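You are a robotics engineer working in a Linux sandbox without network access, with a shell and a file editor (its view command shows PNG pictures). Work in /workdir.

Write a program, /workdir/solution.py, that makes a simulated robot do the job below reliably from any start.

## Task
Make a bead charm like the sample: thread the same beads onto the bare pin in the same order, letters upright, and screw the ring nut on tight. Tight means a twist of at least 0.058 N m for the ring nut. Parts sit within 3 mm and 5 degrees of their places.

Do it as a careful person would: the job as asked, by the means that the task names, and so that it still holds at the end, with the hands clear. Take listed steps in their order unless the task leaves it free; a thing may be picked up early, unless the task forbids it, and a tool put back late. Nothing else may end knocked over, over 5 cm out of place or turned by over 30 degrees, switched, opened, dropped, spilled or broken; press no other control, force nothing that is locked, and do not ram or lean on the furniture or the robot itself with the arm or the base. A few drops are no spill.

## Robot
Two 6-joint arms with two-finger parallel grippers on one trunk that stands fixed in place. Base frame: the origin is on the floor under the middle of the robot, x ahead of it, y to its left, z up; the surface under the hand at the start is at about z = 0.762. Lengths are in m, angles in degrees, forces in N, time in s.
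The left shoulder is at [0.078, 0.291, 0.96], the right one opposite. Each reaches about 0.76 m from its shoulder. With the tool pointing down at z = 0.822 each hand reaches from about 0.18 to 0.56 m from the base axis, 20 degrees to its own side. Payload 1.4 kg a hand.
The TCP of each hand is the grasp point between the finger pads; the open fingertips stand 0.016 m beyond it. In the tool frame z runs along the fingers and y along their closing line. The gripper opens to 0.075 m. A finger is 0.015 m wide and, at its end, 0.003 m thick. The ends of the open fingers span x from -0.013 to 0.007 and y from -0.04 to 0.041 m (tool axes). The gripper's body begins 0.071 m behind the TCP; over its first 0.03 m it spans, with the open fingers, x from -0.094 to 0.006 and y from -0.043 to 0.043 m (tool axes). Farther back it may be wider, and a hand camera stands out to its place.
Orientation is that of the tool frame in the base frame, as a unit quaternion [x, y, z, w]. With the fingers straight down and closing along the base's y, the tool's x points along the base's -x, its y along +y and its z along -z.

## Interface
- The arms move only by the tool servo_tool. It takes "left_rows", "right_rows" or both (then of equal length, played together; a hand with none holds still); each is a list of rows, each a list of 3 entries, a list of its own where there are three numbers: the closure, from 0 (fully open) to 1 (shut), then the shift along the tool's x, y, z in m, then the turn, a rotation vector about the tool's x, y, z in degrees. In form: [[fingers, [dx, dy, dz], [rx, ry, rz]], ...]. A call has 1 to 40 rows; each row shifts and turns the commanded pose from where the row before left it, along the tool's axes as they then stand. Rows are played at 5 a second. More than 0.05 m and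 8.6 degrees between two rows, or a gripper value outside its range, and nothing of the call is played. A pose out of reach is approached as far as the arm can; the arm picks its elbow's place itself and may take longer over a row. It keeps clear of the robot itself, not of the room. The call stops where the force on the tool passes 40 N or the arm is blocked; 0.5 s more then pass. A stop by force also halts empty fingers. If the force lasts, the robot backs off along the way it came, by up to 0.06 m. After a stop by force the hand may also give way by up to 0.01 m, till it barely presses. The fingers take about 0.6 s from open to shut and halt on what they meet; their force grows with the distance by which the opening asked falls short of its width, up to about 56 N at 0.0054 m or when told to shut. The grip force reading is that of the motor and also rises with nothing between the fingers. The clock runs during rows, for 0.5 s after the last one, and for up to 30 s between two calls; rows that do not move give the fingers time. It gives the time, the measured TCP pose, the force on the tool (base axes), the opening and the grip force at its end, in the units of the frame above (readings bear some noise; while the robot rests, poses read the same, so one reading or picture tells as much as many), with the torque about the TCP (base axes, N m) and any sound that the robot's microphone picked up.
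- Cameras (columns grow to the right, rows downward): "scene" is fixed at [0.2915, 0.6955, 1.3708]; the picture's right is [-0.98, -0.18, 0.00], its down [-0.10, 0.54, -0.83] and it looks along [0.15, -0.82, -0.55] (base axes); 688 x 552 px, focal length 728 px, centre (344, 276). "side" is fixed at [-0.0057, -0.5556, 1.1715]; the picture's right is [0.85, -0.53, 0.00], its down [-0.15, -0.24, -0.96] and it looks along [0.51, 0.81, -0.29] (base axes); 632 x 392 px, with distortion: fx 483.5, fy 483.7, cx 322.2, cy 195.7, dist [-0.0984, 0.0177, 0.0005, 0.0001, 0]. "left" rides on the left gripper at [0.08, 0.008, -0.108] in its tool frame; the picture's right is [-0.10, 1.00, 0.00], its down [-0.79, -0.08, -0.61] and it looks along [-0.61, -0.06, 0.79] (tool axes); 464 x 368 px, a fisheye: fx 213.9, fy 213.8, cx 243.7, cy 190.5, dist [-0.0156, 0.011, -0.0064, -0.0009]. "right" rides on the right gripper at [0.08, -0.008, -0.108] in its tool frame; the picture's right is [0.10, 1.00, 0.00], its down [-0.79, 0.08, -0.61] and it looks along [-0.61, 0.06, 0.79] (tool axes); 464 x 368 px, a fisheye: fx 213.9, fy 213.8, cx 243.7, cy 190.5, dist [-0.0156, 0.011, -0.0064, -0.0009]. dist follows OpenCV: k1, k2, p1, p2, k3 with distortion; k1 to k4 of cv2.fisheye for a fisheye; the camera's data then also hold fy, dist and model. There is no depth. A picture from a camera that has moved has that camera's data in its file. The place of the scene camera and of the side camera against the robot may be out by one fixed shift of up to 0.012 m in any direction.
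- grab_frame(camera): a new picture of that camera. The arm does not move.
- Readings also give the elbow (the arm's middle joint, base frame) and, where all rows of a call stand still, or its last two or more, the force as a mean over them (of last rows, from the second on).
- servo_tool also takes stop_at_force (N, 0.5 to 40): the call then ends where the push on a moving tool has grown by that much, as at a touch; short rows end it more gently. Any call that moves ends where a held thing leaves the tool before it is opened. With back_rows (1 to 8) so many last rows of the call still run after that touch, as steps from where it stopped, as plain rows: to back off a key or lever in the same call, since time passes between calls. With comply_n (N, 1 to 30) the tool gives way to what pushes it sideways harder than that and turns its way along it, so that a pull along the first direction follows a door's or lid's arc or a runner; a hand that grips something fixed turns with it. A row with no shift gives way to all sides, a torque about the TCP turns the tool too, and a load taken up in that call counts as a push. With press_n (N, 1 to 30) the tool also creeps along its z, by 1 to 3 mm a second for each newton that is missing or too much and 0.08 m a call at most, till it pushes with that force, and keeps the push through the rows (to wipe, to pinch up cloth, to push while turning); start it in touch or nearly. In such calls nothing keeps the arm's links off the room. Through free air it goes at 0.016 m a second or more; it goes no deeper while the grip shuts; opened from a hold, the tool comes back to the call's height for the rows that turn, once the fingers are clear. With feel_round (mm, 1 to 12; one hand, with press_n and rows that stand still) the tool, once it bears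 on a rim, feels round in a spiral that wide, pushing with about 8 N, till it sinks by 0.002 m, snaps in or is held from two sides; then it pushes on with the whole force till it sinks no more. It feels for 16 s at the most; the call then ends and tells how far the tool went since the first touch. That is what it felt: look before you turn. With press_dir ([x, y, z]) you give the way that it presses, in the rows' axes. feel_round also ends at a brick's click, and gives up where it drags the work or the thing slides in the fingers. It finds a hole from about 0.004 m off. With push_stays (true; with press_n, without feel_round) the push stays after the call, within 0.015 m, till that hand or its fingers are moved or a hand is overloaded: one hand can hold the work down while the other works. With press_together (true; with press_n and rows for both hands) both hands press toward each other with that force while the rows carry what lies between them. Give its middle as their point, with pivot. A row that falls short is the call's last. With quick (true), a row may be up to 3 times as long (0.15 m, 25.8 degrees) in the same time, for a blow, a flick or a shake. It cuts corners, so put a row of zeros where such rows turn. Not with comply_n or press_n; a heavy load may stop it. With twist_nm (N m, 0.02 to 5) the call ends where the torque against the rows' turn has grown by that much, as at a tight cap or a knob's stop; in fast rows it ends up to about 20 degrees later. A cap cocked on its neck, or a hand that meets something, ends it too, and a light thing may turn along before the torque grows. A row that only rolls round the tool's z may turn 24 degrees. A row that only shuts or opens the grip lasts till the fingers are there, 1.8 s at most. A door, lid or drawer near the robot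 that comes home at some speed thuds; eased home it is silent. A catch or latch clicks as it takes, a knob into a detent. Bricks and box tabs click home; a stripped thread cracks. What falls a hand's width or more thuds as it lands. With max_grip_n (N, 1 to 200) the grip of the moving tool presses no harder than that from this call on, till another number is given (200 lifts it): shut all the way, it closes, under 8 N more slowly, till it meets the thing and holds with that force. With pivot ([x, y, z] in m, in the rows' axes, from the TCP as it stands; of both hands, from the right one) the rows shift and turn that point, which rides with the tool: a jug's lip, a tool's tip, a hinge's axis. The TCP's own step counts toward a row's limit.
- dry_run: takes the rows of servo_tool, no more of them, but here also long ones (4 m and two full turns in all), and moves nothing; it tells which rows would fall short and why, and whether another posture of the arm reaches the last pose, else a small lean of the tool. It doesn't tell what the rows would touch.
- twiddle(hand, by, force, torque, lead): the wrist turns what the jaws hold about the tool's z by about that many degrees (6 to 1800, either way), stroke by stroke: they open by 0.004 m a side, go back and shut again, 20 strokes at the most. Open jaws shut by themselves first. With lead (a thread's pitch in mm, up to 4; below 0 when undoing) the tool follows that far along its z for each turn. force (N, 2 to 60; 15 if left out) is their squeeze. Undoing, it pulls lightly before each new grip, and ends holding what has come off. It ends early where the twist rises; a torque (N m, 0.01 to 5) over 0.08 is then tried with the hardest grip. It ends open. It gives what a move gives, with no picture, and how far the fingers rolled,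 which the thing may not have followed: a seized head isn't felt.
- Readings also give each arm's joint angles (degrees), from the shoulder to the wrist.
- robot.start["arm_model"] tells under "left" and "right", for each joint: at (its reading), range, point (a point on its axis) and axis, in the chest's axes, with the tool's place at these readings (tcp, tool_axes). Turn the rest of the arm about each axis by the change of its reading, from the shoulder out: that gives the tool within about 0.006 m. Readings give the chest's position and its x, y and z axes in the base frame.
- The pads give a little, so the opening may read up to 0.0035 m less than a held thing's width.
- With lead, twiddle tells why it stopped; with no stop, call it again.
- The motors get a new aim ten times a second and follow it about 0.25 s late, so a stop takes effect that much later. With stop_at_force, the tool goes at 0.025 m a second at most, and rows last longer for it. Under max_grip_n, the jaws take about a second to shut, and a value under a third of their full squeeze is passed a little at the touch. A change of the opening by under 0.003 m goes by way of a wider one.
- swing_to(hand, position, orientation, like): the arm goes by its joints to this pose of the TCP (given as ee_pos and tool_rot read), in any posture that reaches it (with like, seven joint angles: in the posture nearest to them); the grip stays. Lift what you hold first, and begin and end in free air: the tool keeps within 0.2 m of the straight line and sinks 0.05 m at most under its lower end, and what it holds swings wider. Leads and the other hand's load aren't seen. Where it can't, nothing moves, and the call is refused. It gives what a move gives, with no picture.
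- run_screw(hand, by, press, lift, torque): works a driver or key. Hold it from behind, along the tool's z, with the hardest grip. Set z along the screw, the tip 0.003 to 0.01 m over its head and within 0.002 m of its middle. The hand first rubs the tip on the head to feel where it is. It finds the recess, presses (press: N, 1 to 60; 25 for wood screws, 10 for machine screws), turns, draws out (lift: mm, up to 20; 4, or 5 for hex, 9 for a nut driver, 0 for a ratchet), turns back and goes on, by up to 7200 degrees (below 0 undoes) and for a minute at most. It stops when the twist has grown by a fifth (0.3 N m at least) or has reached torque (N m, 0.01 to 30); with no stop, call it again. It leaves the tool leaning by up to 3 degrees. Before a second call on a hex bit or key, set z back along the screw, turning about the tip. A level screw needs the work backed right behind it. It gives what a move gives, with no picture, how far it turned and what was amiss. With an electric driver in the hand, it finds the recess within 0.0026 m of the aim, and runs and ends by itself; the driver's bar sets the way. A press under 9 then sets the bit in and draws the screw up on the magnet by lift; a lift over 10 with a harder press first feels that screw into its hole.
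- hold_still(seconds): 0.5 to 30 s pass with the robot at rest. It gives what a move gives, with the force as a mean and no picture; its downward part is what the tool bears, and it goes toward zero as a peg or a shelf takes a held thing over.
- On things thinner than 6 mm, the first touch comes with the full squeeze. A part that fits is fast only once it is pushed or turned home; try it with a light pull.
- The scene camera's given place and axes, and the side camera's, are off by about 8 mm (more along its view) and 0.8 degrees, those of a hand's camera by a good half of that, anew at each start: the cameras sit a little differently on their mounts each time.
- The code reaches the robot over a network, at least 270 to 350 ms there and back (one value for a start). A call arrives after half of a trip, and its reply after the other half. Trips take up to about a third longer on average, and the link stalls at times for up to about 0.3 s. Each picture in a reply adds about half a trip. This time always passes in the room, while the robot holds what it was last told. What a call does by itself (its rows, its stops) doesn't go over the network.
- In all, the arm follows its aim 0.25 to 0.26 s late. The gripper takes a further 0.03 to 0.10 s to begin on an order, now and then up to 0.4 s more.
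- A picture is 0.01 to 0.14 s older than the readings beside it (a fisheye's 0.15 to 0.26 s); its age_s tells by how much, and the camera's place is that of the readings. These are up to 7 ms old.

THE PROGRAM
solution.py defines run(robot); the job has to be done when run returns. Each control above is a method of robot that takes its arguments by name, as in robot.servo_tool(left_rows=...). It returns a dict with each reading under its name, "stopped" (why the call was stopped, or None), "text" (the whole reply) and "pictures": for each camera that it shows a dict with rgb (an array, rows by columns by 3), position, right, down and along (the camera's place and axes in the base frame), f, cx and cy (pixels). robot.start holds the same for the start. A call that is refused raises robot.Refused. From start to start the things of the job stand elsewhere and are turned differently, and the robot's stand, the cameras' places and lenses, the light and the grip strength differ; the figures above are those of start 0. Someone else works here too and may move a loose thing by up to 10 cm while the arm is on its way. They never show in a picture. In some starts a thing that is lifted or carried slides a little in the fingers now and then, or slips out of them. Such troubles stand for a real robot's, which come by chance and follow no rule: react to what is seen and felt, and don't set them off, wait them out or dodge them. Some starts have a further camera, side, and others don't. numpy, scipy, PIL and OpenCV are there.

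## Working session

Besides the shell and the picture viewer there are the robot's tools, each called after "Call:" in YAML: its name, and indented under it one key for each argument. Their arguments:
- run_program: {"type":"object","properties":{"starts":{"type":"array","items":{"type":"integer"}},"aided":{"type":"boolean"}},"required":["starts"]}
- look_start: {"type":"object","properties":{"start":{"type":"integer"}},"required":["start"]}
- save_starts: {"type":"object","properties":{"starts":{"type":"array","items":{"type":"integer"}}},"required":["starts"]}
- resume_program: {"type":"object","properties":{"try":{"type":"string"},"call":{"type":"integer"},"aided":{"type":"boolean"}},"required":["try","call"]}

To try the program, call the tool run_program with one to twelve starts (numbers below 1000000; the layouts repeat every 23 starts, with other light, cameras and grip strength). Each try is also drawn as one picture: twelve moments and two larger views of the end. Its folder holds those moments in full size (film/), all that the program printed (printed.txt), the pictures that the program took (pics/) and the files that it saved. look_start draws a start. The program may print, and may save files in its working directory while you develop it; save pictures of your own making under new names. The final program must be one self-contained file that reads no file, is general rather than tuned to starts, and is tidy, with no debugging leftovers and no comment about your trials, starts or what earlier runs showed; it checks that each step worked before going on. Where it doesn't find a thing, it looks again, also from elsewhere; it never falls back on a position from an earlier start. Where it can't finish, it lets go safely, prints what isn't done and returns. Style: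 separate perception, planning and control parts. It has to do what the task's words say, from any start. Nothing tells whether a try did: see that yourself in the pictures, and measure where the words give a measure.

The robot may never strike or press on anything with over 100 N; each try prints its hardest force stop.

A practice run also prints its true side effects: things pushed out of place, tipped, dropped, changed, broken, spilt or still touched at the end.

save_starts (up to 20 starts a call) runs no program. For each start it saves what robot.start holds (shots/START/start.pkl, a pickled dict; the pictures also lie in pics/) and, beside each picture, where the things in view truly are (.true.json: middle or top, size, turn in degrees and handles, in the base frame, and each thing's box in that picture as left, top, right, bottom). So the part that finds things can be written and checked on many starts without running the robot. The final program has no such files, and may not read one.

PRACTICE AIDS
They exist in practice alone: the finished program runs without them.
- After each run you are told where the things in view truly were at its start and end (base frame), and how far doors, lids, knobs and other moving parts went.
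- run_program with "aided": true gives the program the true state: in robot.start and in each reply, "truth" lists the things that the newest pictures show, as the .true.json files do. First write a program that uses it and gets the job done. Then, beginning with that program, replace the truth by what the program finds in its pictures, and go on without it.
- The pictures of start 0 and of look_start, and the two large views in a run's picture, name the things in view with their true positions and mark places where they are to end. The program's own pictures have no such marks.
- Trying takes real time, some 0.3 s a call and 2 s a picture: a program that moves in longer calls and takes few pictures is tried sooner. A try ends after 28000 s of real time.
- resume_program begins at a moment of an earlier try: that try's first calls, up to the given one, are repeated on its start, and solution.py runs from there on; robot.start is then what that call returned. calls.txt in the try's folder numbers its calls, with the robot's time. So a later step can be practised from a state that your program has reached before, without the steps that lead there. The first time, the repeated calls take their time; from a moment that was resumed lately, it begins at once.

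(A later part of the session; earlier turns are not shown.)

```bash
cd /workdir && cat src/24_match.py src/30_gauge.py
```

```text
# ======================================================================================
# Perception: a part's pose, by drawing the part and matching the drawing to a picture
# ======================================================================================

@dataclass(eq=False)
class Match:
    """A fitted pose; `cost` ranks fits in one patch, `gain` is the share of the part's contrast that is explained."""
    kind: Kind
    pose: Pose
    cost: float = np.inf
    gain: float = 0.0
    off_colour: float = 0.0

    @property
    def belief(self):
        return self.gain / (1 + (self.off_colour / 0.3) ** 4)


def by_cost(match):
    return match.cost


def by_odds(match):
    """Like `by_cost`, but slow to believe that a part stands on its head."""
    return match.cost * (1.15 if match.pose.axis[2] < -0.5 and not match.kind.shape.is_round else 1)


class Patch:
    """The window of a picture in which a part of some hue is sought, with the ground behind the part filled in."""
    GAMMA, BLUR, INK = 2.2, 1.0, 0.08
    OUTLIER, NOISE = 0.12, 0.3

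    def __init__(self, view, centre, radius, hue):
        self.view, self.blur = view, self.BLUR
        middle, size = view.project(centre), radius * view.scale(centre)
        limits = np.array(view.clear.shape[::-1]) - 1
        low, high = (np.clip(middle + side * (size + 6), 0, limits).astype(int) for side in (-1, 1))
        self.window = np.s_[low[1]:high[1] + 1, low[0]:high[0] + 1]
        self.grid = np.dstack(np.mgrid[self.window][::-1]).astype(np.float32)
        self.offsets = np.float32((self.grid - middle) / size)
        self.near = view.shows(self.grid) & (np.linalg.norm(self.offsets, axis=-1) < 1 + 2 / size)
        light = view.rgb[self.window] ** self.GAMMA
        self.exposure = light.mean() + 1
        self.light = light / self.exposure
        likeness = view.likeness(hue, self.window) * self.near * view.clear[self.window]
        self.colour = unit(np.tensordot(likeness ** 2 * np.exp(-3 * np.sum(self.offsets ** 2, axis=-1)), self.light) + 1e-6)
        like = likeness > 0.5
        if hue in ("black", "white"):
            like &= ~ndimage.binary_propagation(like & grown(~self.near, 1), mask=like)
        own = grown(like, 2) | (np.linalg.norm(self.offsets, axis=-1) * radius < 13.5 * MM)
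        self._cut_out(ndimage.binary_fill_holes(own), self.near)

    def _cut_out(self, hidden, matched):
        nearest = ndimage.distance_transform_edt(hidden, return_distances=False, return_indices=True)
        filled = cv2.GaussianBlur(self.light[tuple(nearest)], (0, 0), 0.8)
        self.ground = np.where(hidden[..., None], filled, self.light)[matched]
        self.pixels, self.colours = self.grid[matched], self.light[matched]
        self.weights = (cv2.GaussianBlur(self.light, (0, 0), 1)[matched].mean(1, keepdims=True) + 0.05) ** -0.5 / self.GAMMA
        u, v = self.offsets[matched].T
        self.shading = np.stack([np.ones_like(u), u, v, u * u, u * v, v * v], axis=1)

    def tighten(self, match, margin=2.5):
        """Take the ground from just outside a match's outline."""
        outside = self._outside(match.kind.shape, match.pose, self.grid.reshape(-1, 2)).min(0).reshape(self.near.shape)
        self._cut_out(outside < margin, self.near & (outside < margin + 2))

    @staticmethod
    def _beyond(polygons, pixels):
        """How far each pixel lies outside each convex polygon, and the polygons' least widths."""
        normals = unit(np.roll(polygons, -1, axis=1) - polygons)[..., ::-1] * (1, -1)
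        normals *= np.sign(np.sum((polygons - polygons.mean(1, keepdims=True)) * normals, axis=-1, keepdims=True))
        offsets = np.sum(polygons * normals, axis=-1, keepdims=True)
        widths = (offsets - normals @ polygons.transpose(0, 2, 1)).max(-1).min(-1)
        return (np.float32(normals) @ pixels.T - np.float32(offsets)).max(1), np.float32(widths)[:, None]

    def _outside(self, shape, pose, pixels):
        """How far each pixel lies outside each piece of the shape."""
        outlines = [cv2.convexHull(np.float32(self.view.project(pose.apply(piece)))) for piece in shape.pieces]
        distances = [self._beyond(outline.reshape(1, -1, 2).astype(float), pixels)[0][0] for outline in outlines]
        if shape.wire is not None:
            x, y = np.float32(self.view.project(pose.apply(shape.wire))).T[..., None]
            nearest = np.sqrt(((x - pixels[:, 0]) ** 2 + (y - pixels[:, 1]) ** 2).min(0))
            distances.append(nearest - WIRE_RADIUS * self.view.scale(pose.p))
        return np.float32(distances)

    def _cover(self, outside):
        x = outside / np.float32(self.blur)
        return 0.5 - 0.5 * np.tanh(x * (0.798 + 0.0357 * x * x))

    def _marks(self, marks, pose):
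        """The cover of each of the marks that face the camera."""
        eye, covers = pose.inverse().apply(self.view.pose.p), []
        for normal, polygons in marks:
            if normal @ (eye - polygons[0, 0]) > 0:
                beyond, widths = self._beyond(self.view.project(pose.apply(polygons)), self.pixels)
                covers.append((self._cover(beyond) - self._cover(beyond + widths)).sum(0))
        return covers

    def _paint(self, kind, pose):
        """The part's cover of each pixel, and the picture as the drawing best gives it."""
        outside = self._outside(kind.shape, pose, self.pixels)
        cover, pieces = self._cover(outside.min(0)), self._cover(outside)
        pieces *= cover / (pieces.sum(0) + 1e-6)
        shading = self.shading[:, :3 if kind.shape is CUBE else 6]
        lit = np.column_stack([piece[:, None] * shading for piece in pieces] + self._marks(kind.shape.faces, pose))
        ink = np.minimum(sum(self._marks(kind.dark_marks, pose), np.zeros_like(cover)), 1)
        layers = np.column_stack([lit * (1 - (1 - self.INK) * ink)[:, None], cover]).astype(float)
        tints = np.vstack([np.tile(self.colour, (lit.shape[1], 1)), unit(np.ones(3))])
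        behind = (1 - cover)[:, None] * self.ground
        weighted = (layers * self.weights ** 2).T
        firmness = np.diag(np.r_[np.full(lit.shape[1], 0.02), 0.3 * cover.sum() + 1])
        amounts = np.linalg.solve(weighted @ layers * (tints @ tints.T) + firmness,
                                  np.sum(weighted @ (self.colours - behind) * tints, axis=1))
        return cover, behind + np.maximum(layers @ (amounts[:, None] * tints), 0)

    def _robust(self, errors):
        errors = errors * self.weights
        return errors * (1 + np.sum(errors ** 2, axis=1, keepdims=True) / self.OUTLIER ** 2) ** -0.25 / self.NOISE

    def misfit(self, kind, pose):
        return self._robust(self.colours - self._paint(kind, pose)[1]).ravel()

    def cost(self, kind, pose):
        return np.sum(self.misfit(kind, pose) ** 2)

    def scan(self, kind, pose, reach):
        """The pose that fits best within a reach, or within a pair of them along the picture's right and down."""
        camera = self.view.pose.R
        across = (shortest_turn(camera[:, 2], pose.p - self.view.pose.p) @ camera).T[:2]
        stride = 2 / self.view.scale(pose.p)
        marks = np.arange(-(np.max(reach) // stride), np.max(reach) // stride + 1) * stride
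        shifts = [shift @ across for shift in product(marks, repeat=2) if norm(np.divide(shift, reach)) <= 1]
        return min(map(pose.shifted, shifts), key=lambda trial: self.cost(kind, trial))

    def refine(self, kind, guess, shift, tilt, start=None, rounds=6):
        """Fit the pose, taking the guess as good to `shift` along and to `tilt` about its own axes."""
        spread = np.r_[shift * np.ones(3), tilt * np.array([1, 1, not kind.shape.is_round]), 0.1]
        steps = np.diag([0.1 * MM] * 3 + [0.5] * 3 + [0.03])[spread > 0]

        def pose_at(change):
            self.blur = np.clip(self.BLUR + change[6], 0.6, 1.5)
            return guess @ Pose(change[:3], from_rotvec(change[3:6]))

        def errors(change):
            return np.r_[self.misfit(kind, pose_at(change)), change / np.maximum(spread, 1e-9)]

        start = start or guess
        change = np.r_[guess.inverse().apply(start.p), to_rotvec(guess.R.T @ start.R), 0] * (spread > 0)
        now = errors(change)
        for _ in range(rounds):
            slopes = np.stack([errors(change + one) - now for one in steps], axis=1)
            move = -np.linalg.solve(slopes.T @ slopes, slopes.T @ now) @ steps
            trials = [(errors(change + share * move), change + share * move) for share in (0.5, 1.3, 3)]
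            better, moved = min(trials, key=lambda trial: trial[0] @ trial[0])
            settled = better @ better > now @ now - 0.1
            if better @ better < now @ now:
                now, change = better, moved
            if settled:
                break
        cover = self._paint(kind, pose_at(change))[0] ** 8
        bare = np.sum(self._robust(self.colours - self.ground) ** 2)
        tone = tones_of((self.exposure * cover @ self.colours / (cover.sum() + 1e-6)) ** (1 / self.GAMMA))
        off_colour = norm((tone - self.view.wood_tone - COLOURS[kind.colour])[:2])
        return Match(kind, pose_at(change), now @ now, 1 - now @ now / (bare + 1e-6), off_colour)


def resting_turns(shape):
    """The ways in which a shape may lie, from pairs of a tilt and the period of its heading."""
    ways = {CUBE: ((0, 90), (20, 360), (180, 90), (90, 360)), NUT: ((0, 180), (90, 360)), BARREL: ((0, 1), (90, 180)),
            DISC: ((0, 1), (25, 360), (90, 180)), ROUND: ((0, 1), (45, 360), (90, 180))}[shape]
    stride = 30 if shape in (DISC, ROUND) else 15
    return [turn(UP, azimuth) @ turn(EX, tilt) for tilt, period in ways for azimuth in range(0, period, stride)]


def lookalike_turns(shape):
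    """Turns in a shape's own axes that leave its outline much the same."""
    if shape is NUT:
        return list(turn(UP, np.arange(0, 180, 30)))
    return [*turn(EX, (0, 90, 180, 270)), *turn(EY, (90, 270))] if shape in (CUBE, ROUND) else [np.eye(3)]


def stood_up(R):
    """The upright turn that keeps the heading of the most level of a part's axes."""
    return turn(UP, heading(R[:, 0] if abs(R[2, 0]) < 0.7 else R[:, 1]))


def come_to_rest(shape, R):
    """The nearest turn in which a shape rests on level ground."""
    up = R[2]
    if shape is CUBE:
        resting = np.sign(up) * (np.abs(up) == np.abs(up).max())
    elif abs(up[2]) > (0.85 if shape is ROUND else 0.6):
        resting = np.sign(up[2]) * UP
    else:
        resting = up if shape in (ROUND, DISC) else unit(up * (1, 1, 0))
    return shortest_turn(R @ resting, UP) @ R


def centred_on_hue(view, hue, point):
    """The point, moved across the line of sight to the middle of the nearest patch of the hue."""
    pixel, size = view.project(point), 11 * MM * view.scale(point)
    window = tuple(slice(max(int(middle - 3 * size), 0), max(int(middle + 3 * size), 0)) for middle in pixel[::-1])
    pixels = np.dstack(np.indices(view.clear.shape)[::-1])[window].reshape(-1, 2)
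    likeness = (view.likeness(hue, window) * view.clear[window]).ravel()
    for _ in range(6):
        weights = likeness * np.exp(-np.sum((pixels - pixel) ** 2, axis=1) ** 2 / (1.3 * size) ** 4)
        pixel = (weights @ pixels + pixel) / (weights.sum() + 1)
    only_lit_top_shows = hue == "white"
    return view.pose.apply(view.rays(pixel) * norm(point - view.pose.p)) - 3 * MM * UP * only_lit_top_shows


def recognise(view, kinds, near, tries=5):
    """For each of some kinds of one hue its best match, however it lies, to the thing near a point; best first."""
    hue = HUES[kinds[0].colour]
    centre = centred_on_hue(view, hue, near)
    patch = Patch(view, centre, max(kind.shape.radius for kind in kinds) + 4 * MM, hue)
    drafts = []
    for kind in kinds:
        middle = centre if kind.shape is NUT else patch.scan(kind, Pose(centre), 4.5 * MM).p
        poses = sorted((Pose(middle - R @ kind.shape.centroid, R) for R in resting_turns(kind.shape)), key=partial(patch.cost, kind))
        draft = min((patch.refine(kind, patch.scan(kind, pose, 2.5 * MM), 4 * MM, 15, rounds=3) for pose in poses[:tries]), key=by_cost)
        turned = [Pose(draft.pose.p, draft.pose.R @ R) for R in lookalike_turns(kind.shape)]
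        drafts.append([patch.refine(kind, pose, 4 * MM, 15, rounds=2) for pose in turned])
    patch.tighten(min(sum(drafts, []), key=by_cost))
    finals = [[patch.refine(draft.kind, draft.pose, 4 * MM, 15) for draft in sorted(own, key=by_odds)[:3]] for own in drafts]
    return sorted((min(own, key=by_odds) for own in finals), key=lambda match: -match.belief)


def track(view, kind, guess, reach, tilt, turns=(np.eye(3),)):
    """The best match near a guess, which may be off by any of some turns in its own axes."""
    patch = Patch(view, guess.p, kind.shape.radius + reach + MM, HUES[kind.colour])
    found = patch.scan(kind, guess, reach)
    drafts = sorted((patch.refine(kind, Pose(found.p, found.R @ R), 3 * MM, tilt, rounds=3) for R in turns), key=by_cost)
    patch.tighten(drafts[0])
    return min((patch.refine(kind, draft.pose, 2 * MM, tilt) for draft in drafts[:3]), key=by_cost)


def on_sight_line(view, point, expected, spread):
    """Of the places that look the same as a point, the likeliest for something expected elsewhere."""
    ray, wanted = (point - view.pose.p) / spread, (expected - view.pose.p) / spread
    return view.pose.p + ray * spread * (ray @ wanted) / (ray @ ray)


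def see_held(shot, kind, inside, doubt_turn=False):
    """The pose in the tool's axes of a held part that was last at `inside`; between the pads it can only slide and swivel."""
    shape, last, reach = kind.shape, shot.hand @ inside, 8 * MM
    patch = Patch(shot.view, last.p, shape.radius + reach, HUES[kind.colour])

    def fit(pose, swivel, rounds=6):
        is_closing = np.abs(shot.hand.R[:, 1] @ pose.R) > 0.7
        return patch.refine(kind, pose, np.where(is_closing, 0.7, 2) * MM, np.where(is_closing, swivel, 0), rounds=rounds)

    draft = fit(patch.scan(kind, last, (MM, reach)), 15)
    patch.tighten(draft)
    kept, swivelled = fit(Pose(draft.pose.p, last.R), 0), fit(draft.pose, 15)
    has_swivelled = angle_between(last.axis, swivelled.pose.axis) > 8 and swivelled.cost < 0.55 * kept.cost
    match = swivelled if has_swivelled else kept
    if doubt_turn and kind.letter:
        other = min((fit(Pose(match.pose.p, match.pose.R @ R), 0) for R in lookalike_turns(shape)), key=by_cost)
        match = other if other.cost < 0.8 * match.cost - 3 else match
    if match.belief < 0.4:
        return inside
    handle = on_sight_line(shot.view, match.pose.apply(shape.handle), last.apply(shape.handle), np.array([1, 1, 2.5]))
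    return shot.hand.inverse() @ Pose(handle - match.pose.R @ shape.handle, match.pose.R)


def find_pin_tip(view, expected, reach, headroom=5 * MM):
    """Where the pin ends, near an expected point, and how clearly (0 to 1) its two edges show.

    The picture is resampled in the upright plane through the point, so that the pin is an upright band.
    """
    cell, length = 0.25 * MM, 26 * MM
    if norm(expected - view.pose.p) > 0.35 or unit(view.pose.p - expected)[2] > 0.85:
        return expected, 0.0
    sideways = unit(np.cross(UP, expected - view.pose.p))
    xs, zs = np.arange(-reach - 5 * MM, reach + 5 * MM, cell), np.arange(-reach - length, reach + headroom, cell)
    points = expected + xs[:, None] * sideways + zs[:, None, None] * UP
    pixels = view.project(points)
    strip = np.log(sample(view.rgb, pixels) + 20)
    pixel = 1 / view.scale(expected) / cell
    across, upward = (np.linalg.norm(ndimage.gaussian_filter(strip, (0.7 * pixel, 0.4 * pixel, 0), order=order), axis=-1) * pixel
                      for order in ((0, 1, 0), (1, 0, 0)))
    across, upward = (view.is_clear(pixels) * slope / (slope + 0.08) for slope in (across, upward))
    half = round(PIN_RADIUS / cell)

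    def aside(image, cells):
        return np.roll(image, cells, axis=1), np.roll(image, -cells, axis=1)

    band = np.minimum(*aside(across, half)) - 0.5 * np.minimum(*aside(across, half + round(2.5 * pixel)))
    end = ndimage.uniform_filter1d(upward, half, axis=1) - np.minimum(*aside(upward, 2 * half))
    sums = np.cumsum(band, axis=0)

    def mean_below(distance):
        return (sums - np.roll(sums, round(distance / cell), axis=0)) * cell / distance

    score = mean_below(length) + 0.6 * mean_below(4 * MM) - 0.6 * mean_below(-headroom) + 0.3 * end
    off = np.hypot(xs, zs[:, None]) / reach
    best = np.unravel_index(np.argmax(np.where(off < 1, score - 0.1 * off ** 2, -1)), score.shape)
    far_rim = THREAD_RADIUS * np.tan(np.arcsin(unit(view.pose.p - expected)[2]))
    return points[best] - far_rim * UP, score[best]


# ======================================================================================
# Perception: the arms' true poses and the landmarks' places, from all pictures together
# ======================================================================================

class ArmModel:
    """How a hand's true pose follows from its joint readings.

    The errors are: joint offsets, joint flex under gravity, a turn and a shift of the tool, and a shift of the base.
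    """
    SPREAD = np.r_[[2.5] * 6, 0.01, 0.3, 0.4, 0.8, 0.8, 0.8, [0.7] * 3, [1.5 * MM] * 3, MM, MM, 3 * MM]
    PLAY = np.array([0.10, 0.10, 0.12, 0.20, 0.20, 0.25])

    def __init__(self, linkage, mount, slots):
        self.linkage, self.mount, self.slots = linkage, mount, slots
        self.errors = np.zeros(len(self.SPREAD))

    def _bent(self, joints):
        return self.errors[:6] + self.errors[6:12] * self.linkage.gravity_torques(joints)

    def _tool_error(self):
        return Pose(self.errors[15:18], from_rotvec(self.errors[12:15]))

    def chain(self, joints, play=0.0):
        tool, pivots, axes = self.linkage.chain(joints + self._bent(joints) + play)
        return (tool @ self._tool_error()).shifted(self.errors[18:]), pivots + self.errors[18:], axes

    def hand(self, joints, play=0.0):
        return self.chain(joints, play)[0]

    def joints(self, hand, play=0.0):
        """The readings at which the hand truly has this pose."""
        true = self.linkage.joints(hand.shifted(-self.errors[18:]) @ self._tool_error().inverse()) - play
        return true - self._bent(true - self._bent(true))


@dataclass(eq=False)
class Landmark:
    slots: np.ndarray
    place: np.ndarray
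    expected: np.ndarray
    spread: np.ndarray


@dataclass(eq=False)
class Shot:
    """A picture with the readings at which it was taken and what has been recognised in it."""
    arm: ArmModel
    view: View
    joints: np.ndarray
    play: np.ndarray
    sightings: dict = field(default_factory=dict)
    fitted: set = field(default_factory=set)
    key: object = field(default_factory=object)

    @cached_property
    def blobs(self):
        return find_blobs(self.view)

    @property
    def hand(self):
        return self.arm.hand(self.joints, self.play)

    def refresh(self):
        self.view.pose = self.hand @ self.arm.mount
        self.view.hide_hand(self.arm.mount)

    def sight(self, landmark, point, across, along=np.inf):
        """Note that the landmark shows at this point in the camera's axes, give or take so much."""
        weights = shortest_turn(UP, point).T / np.array([across, across, along])[:, None]
        self.sightings[landmark] = point, weights


class Gauge:
    """Least-squares adjustment of the arms' errors and the landmarks' places."""

    def __init__(self):
        self.size, self.arms, self.landmarks, self.equations = 0, [], [], {}

    def _slots(self, count):
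        self.size += count
        return np.arange(self.size - count, self.size)

    def add_arm(self, linkage, mount):
        self.arms.append(ArmModel(linkage, mount, self._slots(len(ArmModel.SPREAD))))
        return self.arms[-1]

    def add_landmark(self, place, spread):
        self.landmarks.append(Landmark(self._slots(3), np.array(place), np.array(place), np.array(spread)))
        return self.landmarks[-1]

    def adjust(self, shots, tolerances=(6, 3, 2)):
        """Work the given shots in anew, doubting sightings that are off by more than so many spreads."""
        for tolerance in tolerances:
            plays = [(shot, self._linearise(shot, tolerance)) for shot in shots]
            values = self._solve()
            for shot, play in plays:
                shot.play = play(values)
        for shot in shots:
            shot.refresh()

    def _solve(self):
        matrix, vector = np.zeros((self.size, self.size)), np.zeros(self.size)
        for arm in self.arms:
            matrix[arm.slots, arm.slots] = arm.SPREAD ** -2
        for mark in self.landmarks:
            weights = 1 / (mark.spread ** 2 + (mark.place - mark.expected) ** 2 / 2)
            matrix[mark.slots, mark.slots], vector[mark.slots] = weights, weights * mark.expected
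        for slots, block, part in self.equations.values():
            matrix[np.ix_(slots, slots)] += block
            vector[slots] += part
        values = np.linalg.solve(matrix, vector)
        for arm in self.arms:
            arm.errors = values[arm.slots]
        for mark in self.landmarks:
            mark.place = values[mark.slots]
        return values

    def _linearise(self, shot, tolerance):
        """Store the shot's normal equations with its joint play eliminated; gives a function for that play."""
        arm, marks = shot.arm, list(shot.sightings)
        if not marks:
            self.equations.pop(shot.key, None)
            return lambda values: shot.play
        hand, pivots, axes = arm.chain(shot.joints, shot.play)
        camera = hand @ arm.mount
        places = np.array([mark.place for mark in marks])
        points, weights = (np.array(column) for column in zip(*shot.sightings.values()))
        misfit = np.einsum("nij,nj->ni", weights, camera.inverse().apply(places) - points)
        trust = (1 + np.sum(misfit ** 2, axis=1) / tolerance ** 2) ** -0.5
        by_place = weights @ camera.R.T * trust[:, None, None]
        axes, pivots = np.vstack([axes, hand.R.T]), np.vstack([pivots, np.tile(hand.p, (3, 1))])
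        by_turn = -np.einsum("nij,nkj->nik", by_place, np.cross(np.radians(axes), places[:, None] - pivots))
        by_play = by_turn[..., :6].reshape(-1, 6)
        slopes = np.hstack([by_play, by_play * arm.linkage.gravity_torques(shot.joints), by_turn[..., 6:].reshape(-1, 3),
                            -(by_place @ hand.R).reshape(-1, 3), -by_place.reshape(-1, 3), block_diag(*by_place)])
        wanted = slopes @ np.r_[arm.errors, places.ravel()] + by_play @ shot.play - (misfit * trust[:, None]).ravel()
        firmness = np.linalg.inv(np.eye(len(wanted)) + (by_play * arm.PLAY ** 2) @ by_play.T)
        slots = np.concatenate([arm.slots] + [mark.slots for mark in marks])
        self.equations[shot.key] = slots, slopes.T @ firmness @ slopes, slopes.T @ firmness @ wanted
        return lambda values: arm.PLAY ** 2 * (by_play.T @ firmness @ (wanted - slopes @ values[slots]))
```

```bash
cd /workdir && cat src/32_chart.py
```

```text
# ======================================================================================
# Perception: the table and what stands on it
# ======================================================================================

CHART_CORNER, CHART_CELL, CHART_SIZE = np.array([0.10, -0.50]), 2.5 * MM, (480, 320)


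def chart_cells(points):
    return (points[..., :2] - CHART_CORNER) / CHART_CELL


def look_up(chart, points):
    return sample(chart, chart_cells(points))


def chart_points(z):
    rows, columns = np.indices(CHART_SIZE)
    return np.dstack([CHART_CORNER[0] + CHART_CELL * columns, CHART_CORNER[1] + CHART_CELL * rows, np.full(CHART_SIZE, z)])


def distance_to(region):
    """For each cell of the chart the distance to the region, negative inside it."""
    outside, inside = (cv2.distanceTransform(m.astype(np.uint8), cv2.DIST_L2, 5) for m in (~region, region))
    return CHART_CELL * np.clip(np.where(region, 0.5 - inside, outside - 0.5), -400, 400)


def opened(region, radius):
    """The region without its parts that are too narrow for a disc."""
    return distance_to(distance_to(region) < -radius) < radius


def filled(outline):
    return cv2.fillConvexPoly(np.zeros(CHART_SIZE, np.uint8), np.int32(16 * outline).reshape(-1, 2), 1, shift=4) > 0


def chart_votes(views, ground, z):
    """For each cell, how many views show a kind of ground there, and how many show the cell at all."""
    points, votes, seen = chart_points(z), 0.0, 0.0
    for view in views:
        pixels = view.project(points)
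        weight = view.is_clear(pixels) * step((0.6 - np.linalg.norm(points - view.pose.p, axis=-1)) / 0.15)
        votes, seen = votes + weight * sample(view.likeness(ground), pixels), seen + weight
    return votes, seen


def chart_table(views, fixtures):
    """The distances from each cell to the bead board and to the clutter, which is whatever else hides the table."""
    wood, seen = chart_votes(views, "wood", TABLE_Z)
    table = filled(cv2.convexHull(cv2.findNonZero(np.uint8(opened(wood > 0.4 * seen + 0.2, 15 * MM)))))
    unknown = np.all([np.linalg.norm(chart_points(0)[..., :2] - place[:2], axis=-1) > 45 * MM for place in fixtures], axis=0)
    grey, seen_higher = chart_votes(views, "board", BOARD_Z)
    patches, count = ndimage.label(opened((grey > 0.45 * seen_higher + 0.1) & table & unknown, 8 * MM))
    board = np.zeros(CHART_SIZE, bool)
    if count:
        largest = patches == 1 + np.argmax(np.bincount(patches.ravel())[1:])
        board = filled(cv2.boxPoints(cv2.minAreaRect(cv2.findNonZero(np.uint8(largest)))))
    clutter = opened((wood < np.minimum(0.15 * seen, 0.5) + 0.01) & ~board & unknown, 20 * MM)
    return distance_to(board), distance_to(clutter)


def find_sample(views):
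    """The foot of the upright row of coloured beads."""
    cells, votes = chart_points(0)[::2, ::2], 0.0
    for view in views:
        coloured = np.max([view.likeness(hue) for hue in set(HUES.values()) - {"black", "white"}], axis=0) * view.clear
        heights = SAMPLE_FOOT_Z + STACK_LENGTH * np.linspace(0.05, 0.95, 10)
        votes = votes + np.mean([sample(coloured, view.project(cells + z * UP)) for z in heights], axis=0) ** 2
    peaks = ndimage.gaussian_filter(votes, 1) - ndimage.gaussian_filter(votes, 6)
    near = peaks >= 0.7 * peaks.max()
    near = ndimage.label(near)[0]
    near = near == near.flat[np.argmax(peaks)]
    return np.average(cells[near], axis=0, weights=peaks[near]) + SAMPLE_FOOT_Z * UP


def bead_evidence(views, kind, feet):
    """From -1 to 1, how much the views speak for the bead standing upright on each of the points."""
    shape, total, count = kind.shape, 0.0, 0.0
    heights = shape.height * np.linspace(0.15, 0.85, 5)
    for view in views:
        facing = level(heading(view.pose.p - feet[0]) + np.linspace(-45, 45, 5))
        pixels = view.project(feet[:, None, None] + heights[:, None, None] * UP + 0.46 * shape.width * facing)
        off = (sample(view.tones, pixels) - COLOURS[kind.colour] + 0.15 * UP) * (1, 1, 0.6 if kind.colour in ("black", "white") else 0.15)
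        best = np.sort(np.linalg.norm(off, axis=-1), axis=-1)[..., :3].mean(-1)
        weight = view.is_clear(pixels).all(-1) * (view.scale(feet[0]) / 1000) ** 2
        total, count = total + np.sum(weight * np.clip(1 - best / 0.25, -1, 1), axis=1), count + weight.sum(1)
    return total / (count + 0.5)


def stack_evidence(views, kind, foot):
    """How much the views speak for the bead standing within a few millimetres of a point on a pin."""
    return bead_evidence(views, kind, foot + MM * np.arange(-4, 5)[:, None] * UP).max()


def read_stack(views, foot):
    """The beads that fill a pin, from the bottom up, and the evidence for the least certain of them."""
    slack, length = 4, round(STACK_LENGTH / MM)
    feet = foot + MM * np.arange(-slack, length + slack + 2)[:, None] * UP
    evidence = {kind: bead_evidence(views, kind, feet) for kind in BEADS}
    readings = []
    for start in range(2 * slack + 1):
        stacks = {0: (0.0, [], 1.0)}
        for filled_to, kind in product(range(length), BEADS):
            if filled_to in stacks:
                (score, kinds, weakest), height = stacks[filled_to], round(kind.shape.height / MM)
                value = evidence[kind][start + filled_to]
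                longer = score + height * value, kinds + [kind], min(weakest, value)
                stacks[filled_to + height] = max(stacks.get(filled_to + height, longer), longer, key=itemgetter(0))
        readings += [stack for filled_to, stack in stacks.items() if abs(filled_to - length) <= 1]
    return max(readings, key=itemgetter(0))[1:]


@dataclass(eq=False)
class Thing:
    """A loose part, or the pin's gold collar; its landmark is the middle of what shows of it."""
    hue: str
    mark: Landmark
    kind: Kind = None
    R: np.ndarray = field(default_factory=lambda: np.eye(3))
    belief: float = 0.0

    @property
    def pose(self):
        return Pose(self.mark.place - self.R @ self.kind.shape.centroid, self.R)


class Scene:
    """What the pictures so far tell about the things on the table."""
    BEAD_Z = TABLE_Z + 11 * MM

    def __init__(self):
        self.gauge, self.things, self.stack = Gauge(), [], []
        self.collar = self.tip = self.sample = self.board = self.clutter = self.nut_height = None

    @property
    def stack_top(self):
        return np.r_[self.tip.place[:2], PIN_FOOT_Z + sum(kind.shape.height for kind in self.stack)]

    def ground(self, point):
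        return BOARD_Z if self.board is not None and look_up(self.board, point) < 0 else TABLE_Z

    def find(self, kind):
        return max((thing for thing in self.things if thing.kind is kind), key=lambda thing: thing.belief, default=None)

    def take_in(self, shots, gates=(2.5, 1.2)):
        """Find the known things among the shots' blobs, within ever fewer degrees, and adjust to them."""
        for gate in gates:
            for shot, thing in product(shots, self.things + [self.collar] * bool(self.collar)):
                if thing not in shot.fitted:
                    self._sight_blob(shot, thing, gate)
            self.gauge.adjust(shots, (4 * gate, 2 * gate))

    @staticmethod
    def _sight_blob(shot, thing, gate):
        point = shot.view.pose.inverse().apply(thing.mark.place)
        blobs = [blob for blob in shot.blobs if blob.hue == thing.hue and blob.is_bead_sized(norm(point))]
        nearest = min(blobs, key=lambda blob: angle_between(blob.ray, point), default=None)
        shot.sightings.pop(thing.mark, None)
        if nearest and angle_between(nearest.ray, point) < gate:
            nearest.explained = True
            shows_in_part = thing.hue == "white" or thing.kind is RING_NUT or (thing.hue == "warm" and not thing.kind)
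            shot.sight(thing.mark, nearest.ray * norm(point), (4 if shows_in_part else 1) * max(0.8 * MM, 0.003 * norm(point)))

    @staticmethod
    def _sight_match(shot, thing, match):
        seen = shot.view.pose.inverse().apply(match.pose.apply(match.kind.shape.centroid))
        shot.sight(thing.mark, seen, 0.0025 * norm(seen) * (2 if match.kind is RING_NUT else 1), 0.05 * norm(seen))
        shot.fitted.add(thing)

    def add_thing(self, hue, place):
        self.things.append(Thing(hue, self.gauge.add_landmark(place, (0.05, 0.05, 3 * MM))))
        return self.things[-1]

    def note_put_down(self, kind, pose):
        thing = self.add_thing(HUES[kind.colour], pose.apply(kind.shape.centroid))
        thing.kind, thing.belief = kind, 1.0
        self._set_turn(thing, come_to_rest(kind.shape, pose.R))

    def _may_lean(self, thing):
        """Whether something is near enough to prop the thing up."""
        place = thing.mark.place
        others = [(other.mark.place, 27 * MM) for other in self.things if other is not thing]
        others += [(self.tip.place, 50 * MM), (self.sample, 65 * MM)]
        return -5 * MM < look_up(self.board, place) < 17 * MM or any(norm((place - at)[:2]) < reach for at, reach in others)

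    def _set_turn(self, thing, R):
        """Note how a thing lies, and so at what height its middle is."""
        shape, mark = thing.kind.shape, thing.mark
        resting = come_to_rest(shape, R)
        is_level = not self._may_lean(thing) or norm(to_rotvec(resting @ R.T)) < (30 if shape is NUT else 9)
        thing.R = resting if is_level else R
        ground = self.ground(mark.place) if is_level else TABLE_Z
        mark.expected[2] = ground + shape.depth(thing.R) + thing.R[2] @ shape.centroid
        mark.spread[2] = (0.5 if is_level else 1.5) * MM

    def _identify(self, thing, shots):
        """Tell a thing's kind from the nearest shots that show it, or forget it if it is no part at all."""
        kinds, shots = kinds_of(thing.hue), [shot for shot in shots if thing.mark in shot.sightings]
        nearest = sorted(shots, key=lambda shot: norm(shot.view.pose.p - thing.mark.place))[:3 if len(kinds) > 1 else 2]
        matches = [{match.kind: match for match in recognise(shot.view, kinds, thing.mark.place, 3)} for shot in nearest]
        beliefs = {kind: np.mean([found[kind].belief for found in matches] or [0]) for kind in kinds}
        thing.kind = max(kinds, key=beliefs.get)
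        thing.belief = beliefs[thing.kind] * min(1, 0.4 + 0.1 * len(shots))
        if beliefs[thing.kind] < 0.3:
            self.things.remove(thing)
            return
        for shot, found in zip(nearest, matches):
            self._sight_match(shot, thing, found[thing.kind])
        self._set_turn(thing, stood_up(matches[0][thing.kind].pose.R))
        thing.mark.spread[2] = 2 * MM

    def inspect(self, shot, thing):
        """Tell anew from a near shot what a thing is and how it lies; it is forgotten if it has gone."""
        match, place = recognise(shot.view, kinds_of(thing.hue), thing.mark.place)[0], thing.mark.place
        seen = match.pose.apply(match.kind.shape.centroid)
        shot.sightings.pop(thing.mark, None)
        if match.belief < 0.35 or norm(on_sight_line(shot.view, seen, place, 1) - place) > 9 * MM or norm(seen - place) > 25 * MM:
            self.things.remove(thing)
            return
        thing.kind, thing.belief, thing.mark = match.kind, match.belief, self.gauge.add_landmark(place, np.full(3, 2 * MM))
        self._set_turn(thing, match.pose.R)
        self._sight_match(shot, thing, match)
        self.gauge.adjust([shot])

    def follow_up(self, shot, thing):
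        """Refine a thing's pose from a further shot; False if it isn't where it was."""
        match = track(shot.view, thing.kind, thing.pose, 6 * MM, 10)
        if match.belief < 0.3:
            return False
        self._set_turn(thing, thing.pose.toward(match.pose, 0.6).R)
        self._sight_match(shot, thing, match)
        self.gauge.adjust([shot], (20, 10, 5))
        return True

    def _is_on_a_pin(self, shot, blob):
        """Whether the blob may belong to the sample or to what is threaded on the pin."""
        feet = [self.sample] * (self.sample is not None) + ([self.tip.place] if self.tip else [])
        points = [np.r_[foot[:2], z] for foot in feet for z in np.arange(COLLAR_Z, PIN_TIP_Z + 0.035, 4 * MM)]
        return any(norm(np.cross(point, blob.ray)) < 11 * MM for point in shot.view.pose.inverse().apply(np.reshape(points, (-1, 3))))

    def _clusters(self, shots, wanted, z, radius, support):
        """Hues and places on which the wanted blobs of at least so many shots agree, best supported first."""
        found = []
        for shot, blob in ((shot, blob) for shot in shots for blob in shot.blobs if wanted(blob)):
            place = shot.view.at_height(blob.ray, z)
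            distance = norm(place - shot.view.pose.p)
            if blob.is_bead_sized(distance) and shot.view.pose.p[2] - z > 0.33 * distance and not self._is_on_a_pin(shot, blob):
                found.append((shot, blob.hue, place))
        while found:
            groups = [{other[0]: other for other in found if other[1] == hue and norm(other[2] - place) < radius}
                      for _, hue, place in found]
            group = list(max(groups, key=len).values())
            if len(group) < support:
                return
            hue, place = group[0][1], np.median([member[2] for member in group], axis=0)
            found = [other for other in found if other[1] != hue or norm(other[2] - place) > 1.6 * radius]
            yield hue, place

    def _is_vacant(self, place, things):
        """Whether a loose part could lie there beside these things."""
        return (look_up(self.clutter, place) > 0 and all(norm(place - thing.mark.place) > 14 * MM for thing in things)
                and norm((place - self.sample)[:2]) > 35 * MM and norm((place - self.tip.place)[:2]) > 30 * MM)

    def discover(self, shots, support, hues=HUES.values()):
        """Add the things that so many of the shots show and that are not yet known."""
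        def is_new(blob):
            return blob.hue in hues and blob.alone > 0.3 and not blob.explained

        for hue, place in self._clusters(shots, is_new, self.BEAD_Z, 8 * MM, support):
            if self._is_vacant(place, [thing for thing in self.things if thing.hue == hue]):
                thing = self.add_thing(hue, place)
                for shot in shots:
                    self._sight_blob(shot, thing, 2.5)
        self.take_in(shots)
        for thing in [thing for thing in self.things if not thing.kind]:
            self._identify(thing, shots)
        self.take_in(shots)
        ranked, self.things = sorted(self.things, key=lambda thing: -thing.belief), []
        for thing in ranked:
            if self._is_vacant(thing.mark.place, [other for other in self.things if other.hue == thing.hue]):
                self.things.append(thing)

    def survey(self, shots):
        """Calibrate the arms on the beads that are alone in their hue, then find all the rest; False without a pin."""
        views = [shot.view for shot in shots]
        for hue in sorted(set(HUES.values()) - {"black"} - {thing.hue for thing in self.things}):
            clusters = self._clusters(shots, lambda blob: blob.hue == hue and blob.alone > 0.7, self.BEAD_Z, 0.05, 3)
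            for _, place in islice(clusters, int(len(kinds_of(hue)) == 1)):
                self.add_thing(hue, place)
        self.take_in(shots, (12, 6, 3, 1.5))
        self.sample = find_sample(views)
        collars = [place for _, place in self._clusters(shots, lambda blob: blob.hue == "warm", COLLAR_Z, 10 * MM, 2)]
        evidence = [sum(max(find_pin_tip(view, np.r_[place[:2], PIN_TIP_Z], 12 * MM)[1] - 0.6, 0) for view in views)
                    for place in collars]
        if max(evidence, default=0) < 0.4:
            return False
        collar = collars[np.argmax(evidence)]
        self.tip = self.gauge.add_landmark(np.r_[collar[:2], PIN_TIP_Z], (5 * MM, 5 * MM, 0.3 * MM))
        self.collar = Thing("warm", self.gauge.add_landmark(collar, (0.05, 0.05, 2 * MM)))
        for reach in (12 * MM, 5 * MM):
            for shot in shots:
                self.sight_tip(shot, reach)
            self.take_in(shots)
        for _ in range(2):
            self.board, self.clutter = chart_table(views, (self.sample, self.tip.place))
            self.discover(shots, 2)
            self.sample = find_sample(views)
        return True

    def sight_tip(self, shot, reach):
        """Look for the pin's free end, by way of the top bead once the pin is full; tells whether it showed."""
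        if self.stack and self.stack_top[2] > PIN_TIP_Z - 18 * MM:
            top = self.stack[-1]
            middle = self.stack_top + top.shape.foot
            turns = turn(UP, (0,) if top.shape.is_round else (0, 22, 45, 68))
            match = track(shot.view, top, Pose(middle), reach, 1 if top.shape.is_round else 8, turns)
            point = on_sight_line(shot.view, match.pose.p, middle, 1) + self.tip.place - middle
            shows = match.belief > 0.35
        else:
            point, clarity = find_pin_tip(shot.view, self.tip.place, reach)
            shows = clarity > 0.65
        shot.sightings.pop(self.tip, None)
        if shows:
            seen = shot.view.pose.inverse().apply(point)
            shot.sight(self.tip, seen, 0.002 * norm(seen))
        return shows

    def see_nut(self, shot):
        """The azimuth, modulo 180, of the ring of the nut on the pin, or None if it doesn't show; its height is noted."""
        middle = np.r_[self.tip.place[:2], self.nut_height]
        match = track(shot.view, RING_NUT, Pose(middle), 4 * MM, 6, turn(UP, np.arange(0, 180, 20)))
        if match.belief < 0.25:
            return None
        self.nut_height += 0.6 * (on_sight_line(shot.view, match.pose.p, middle, np.array([1, 1, 10]))[2] - self.nut_height)
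        return heading(match.pose.R[:, 0])
```

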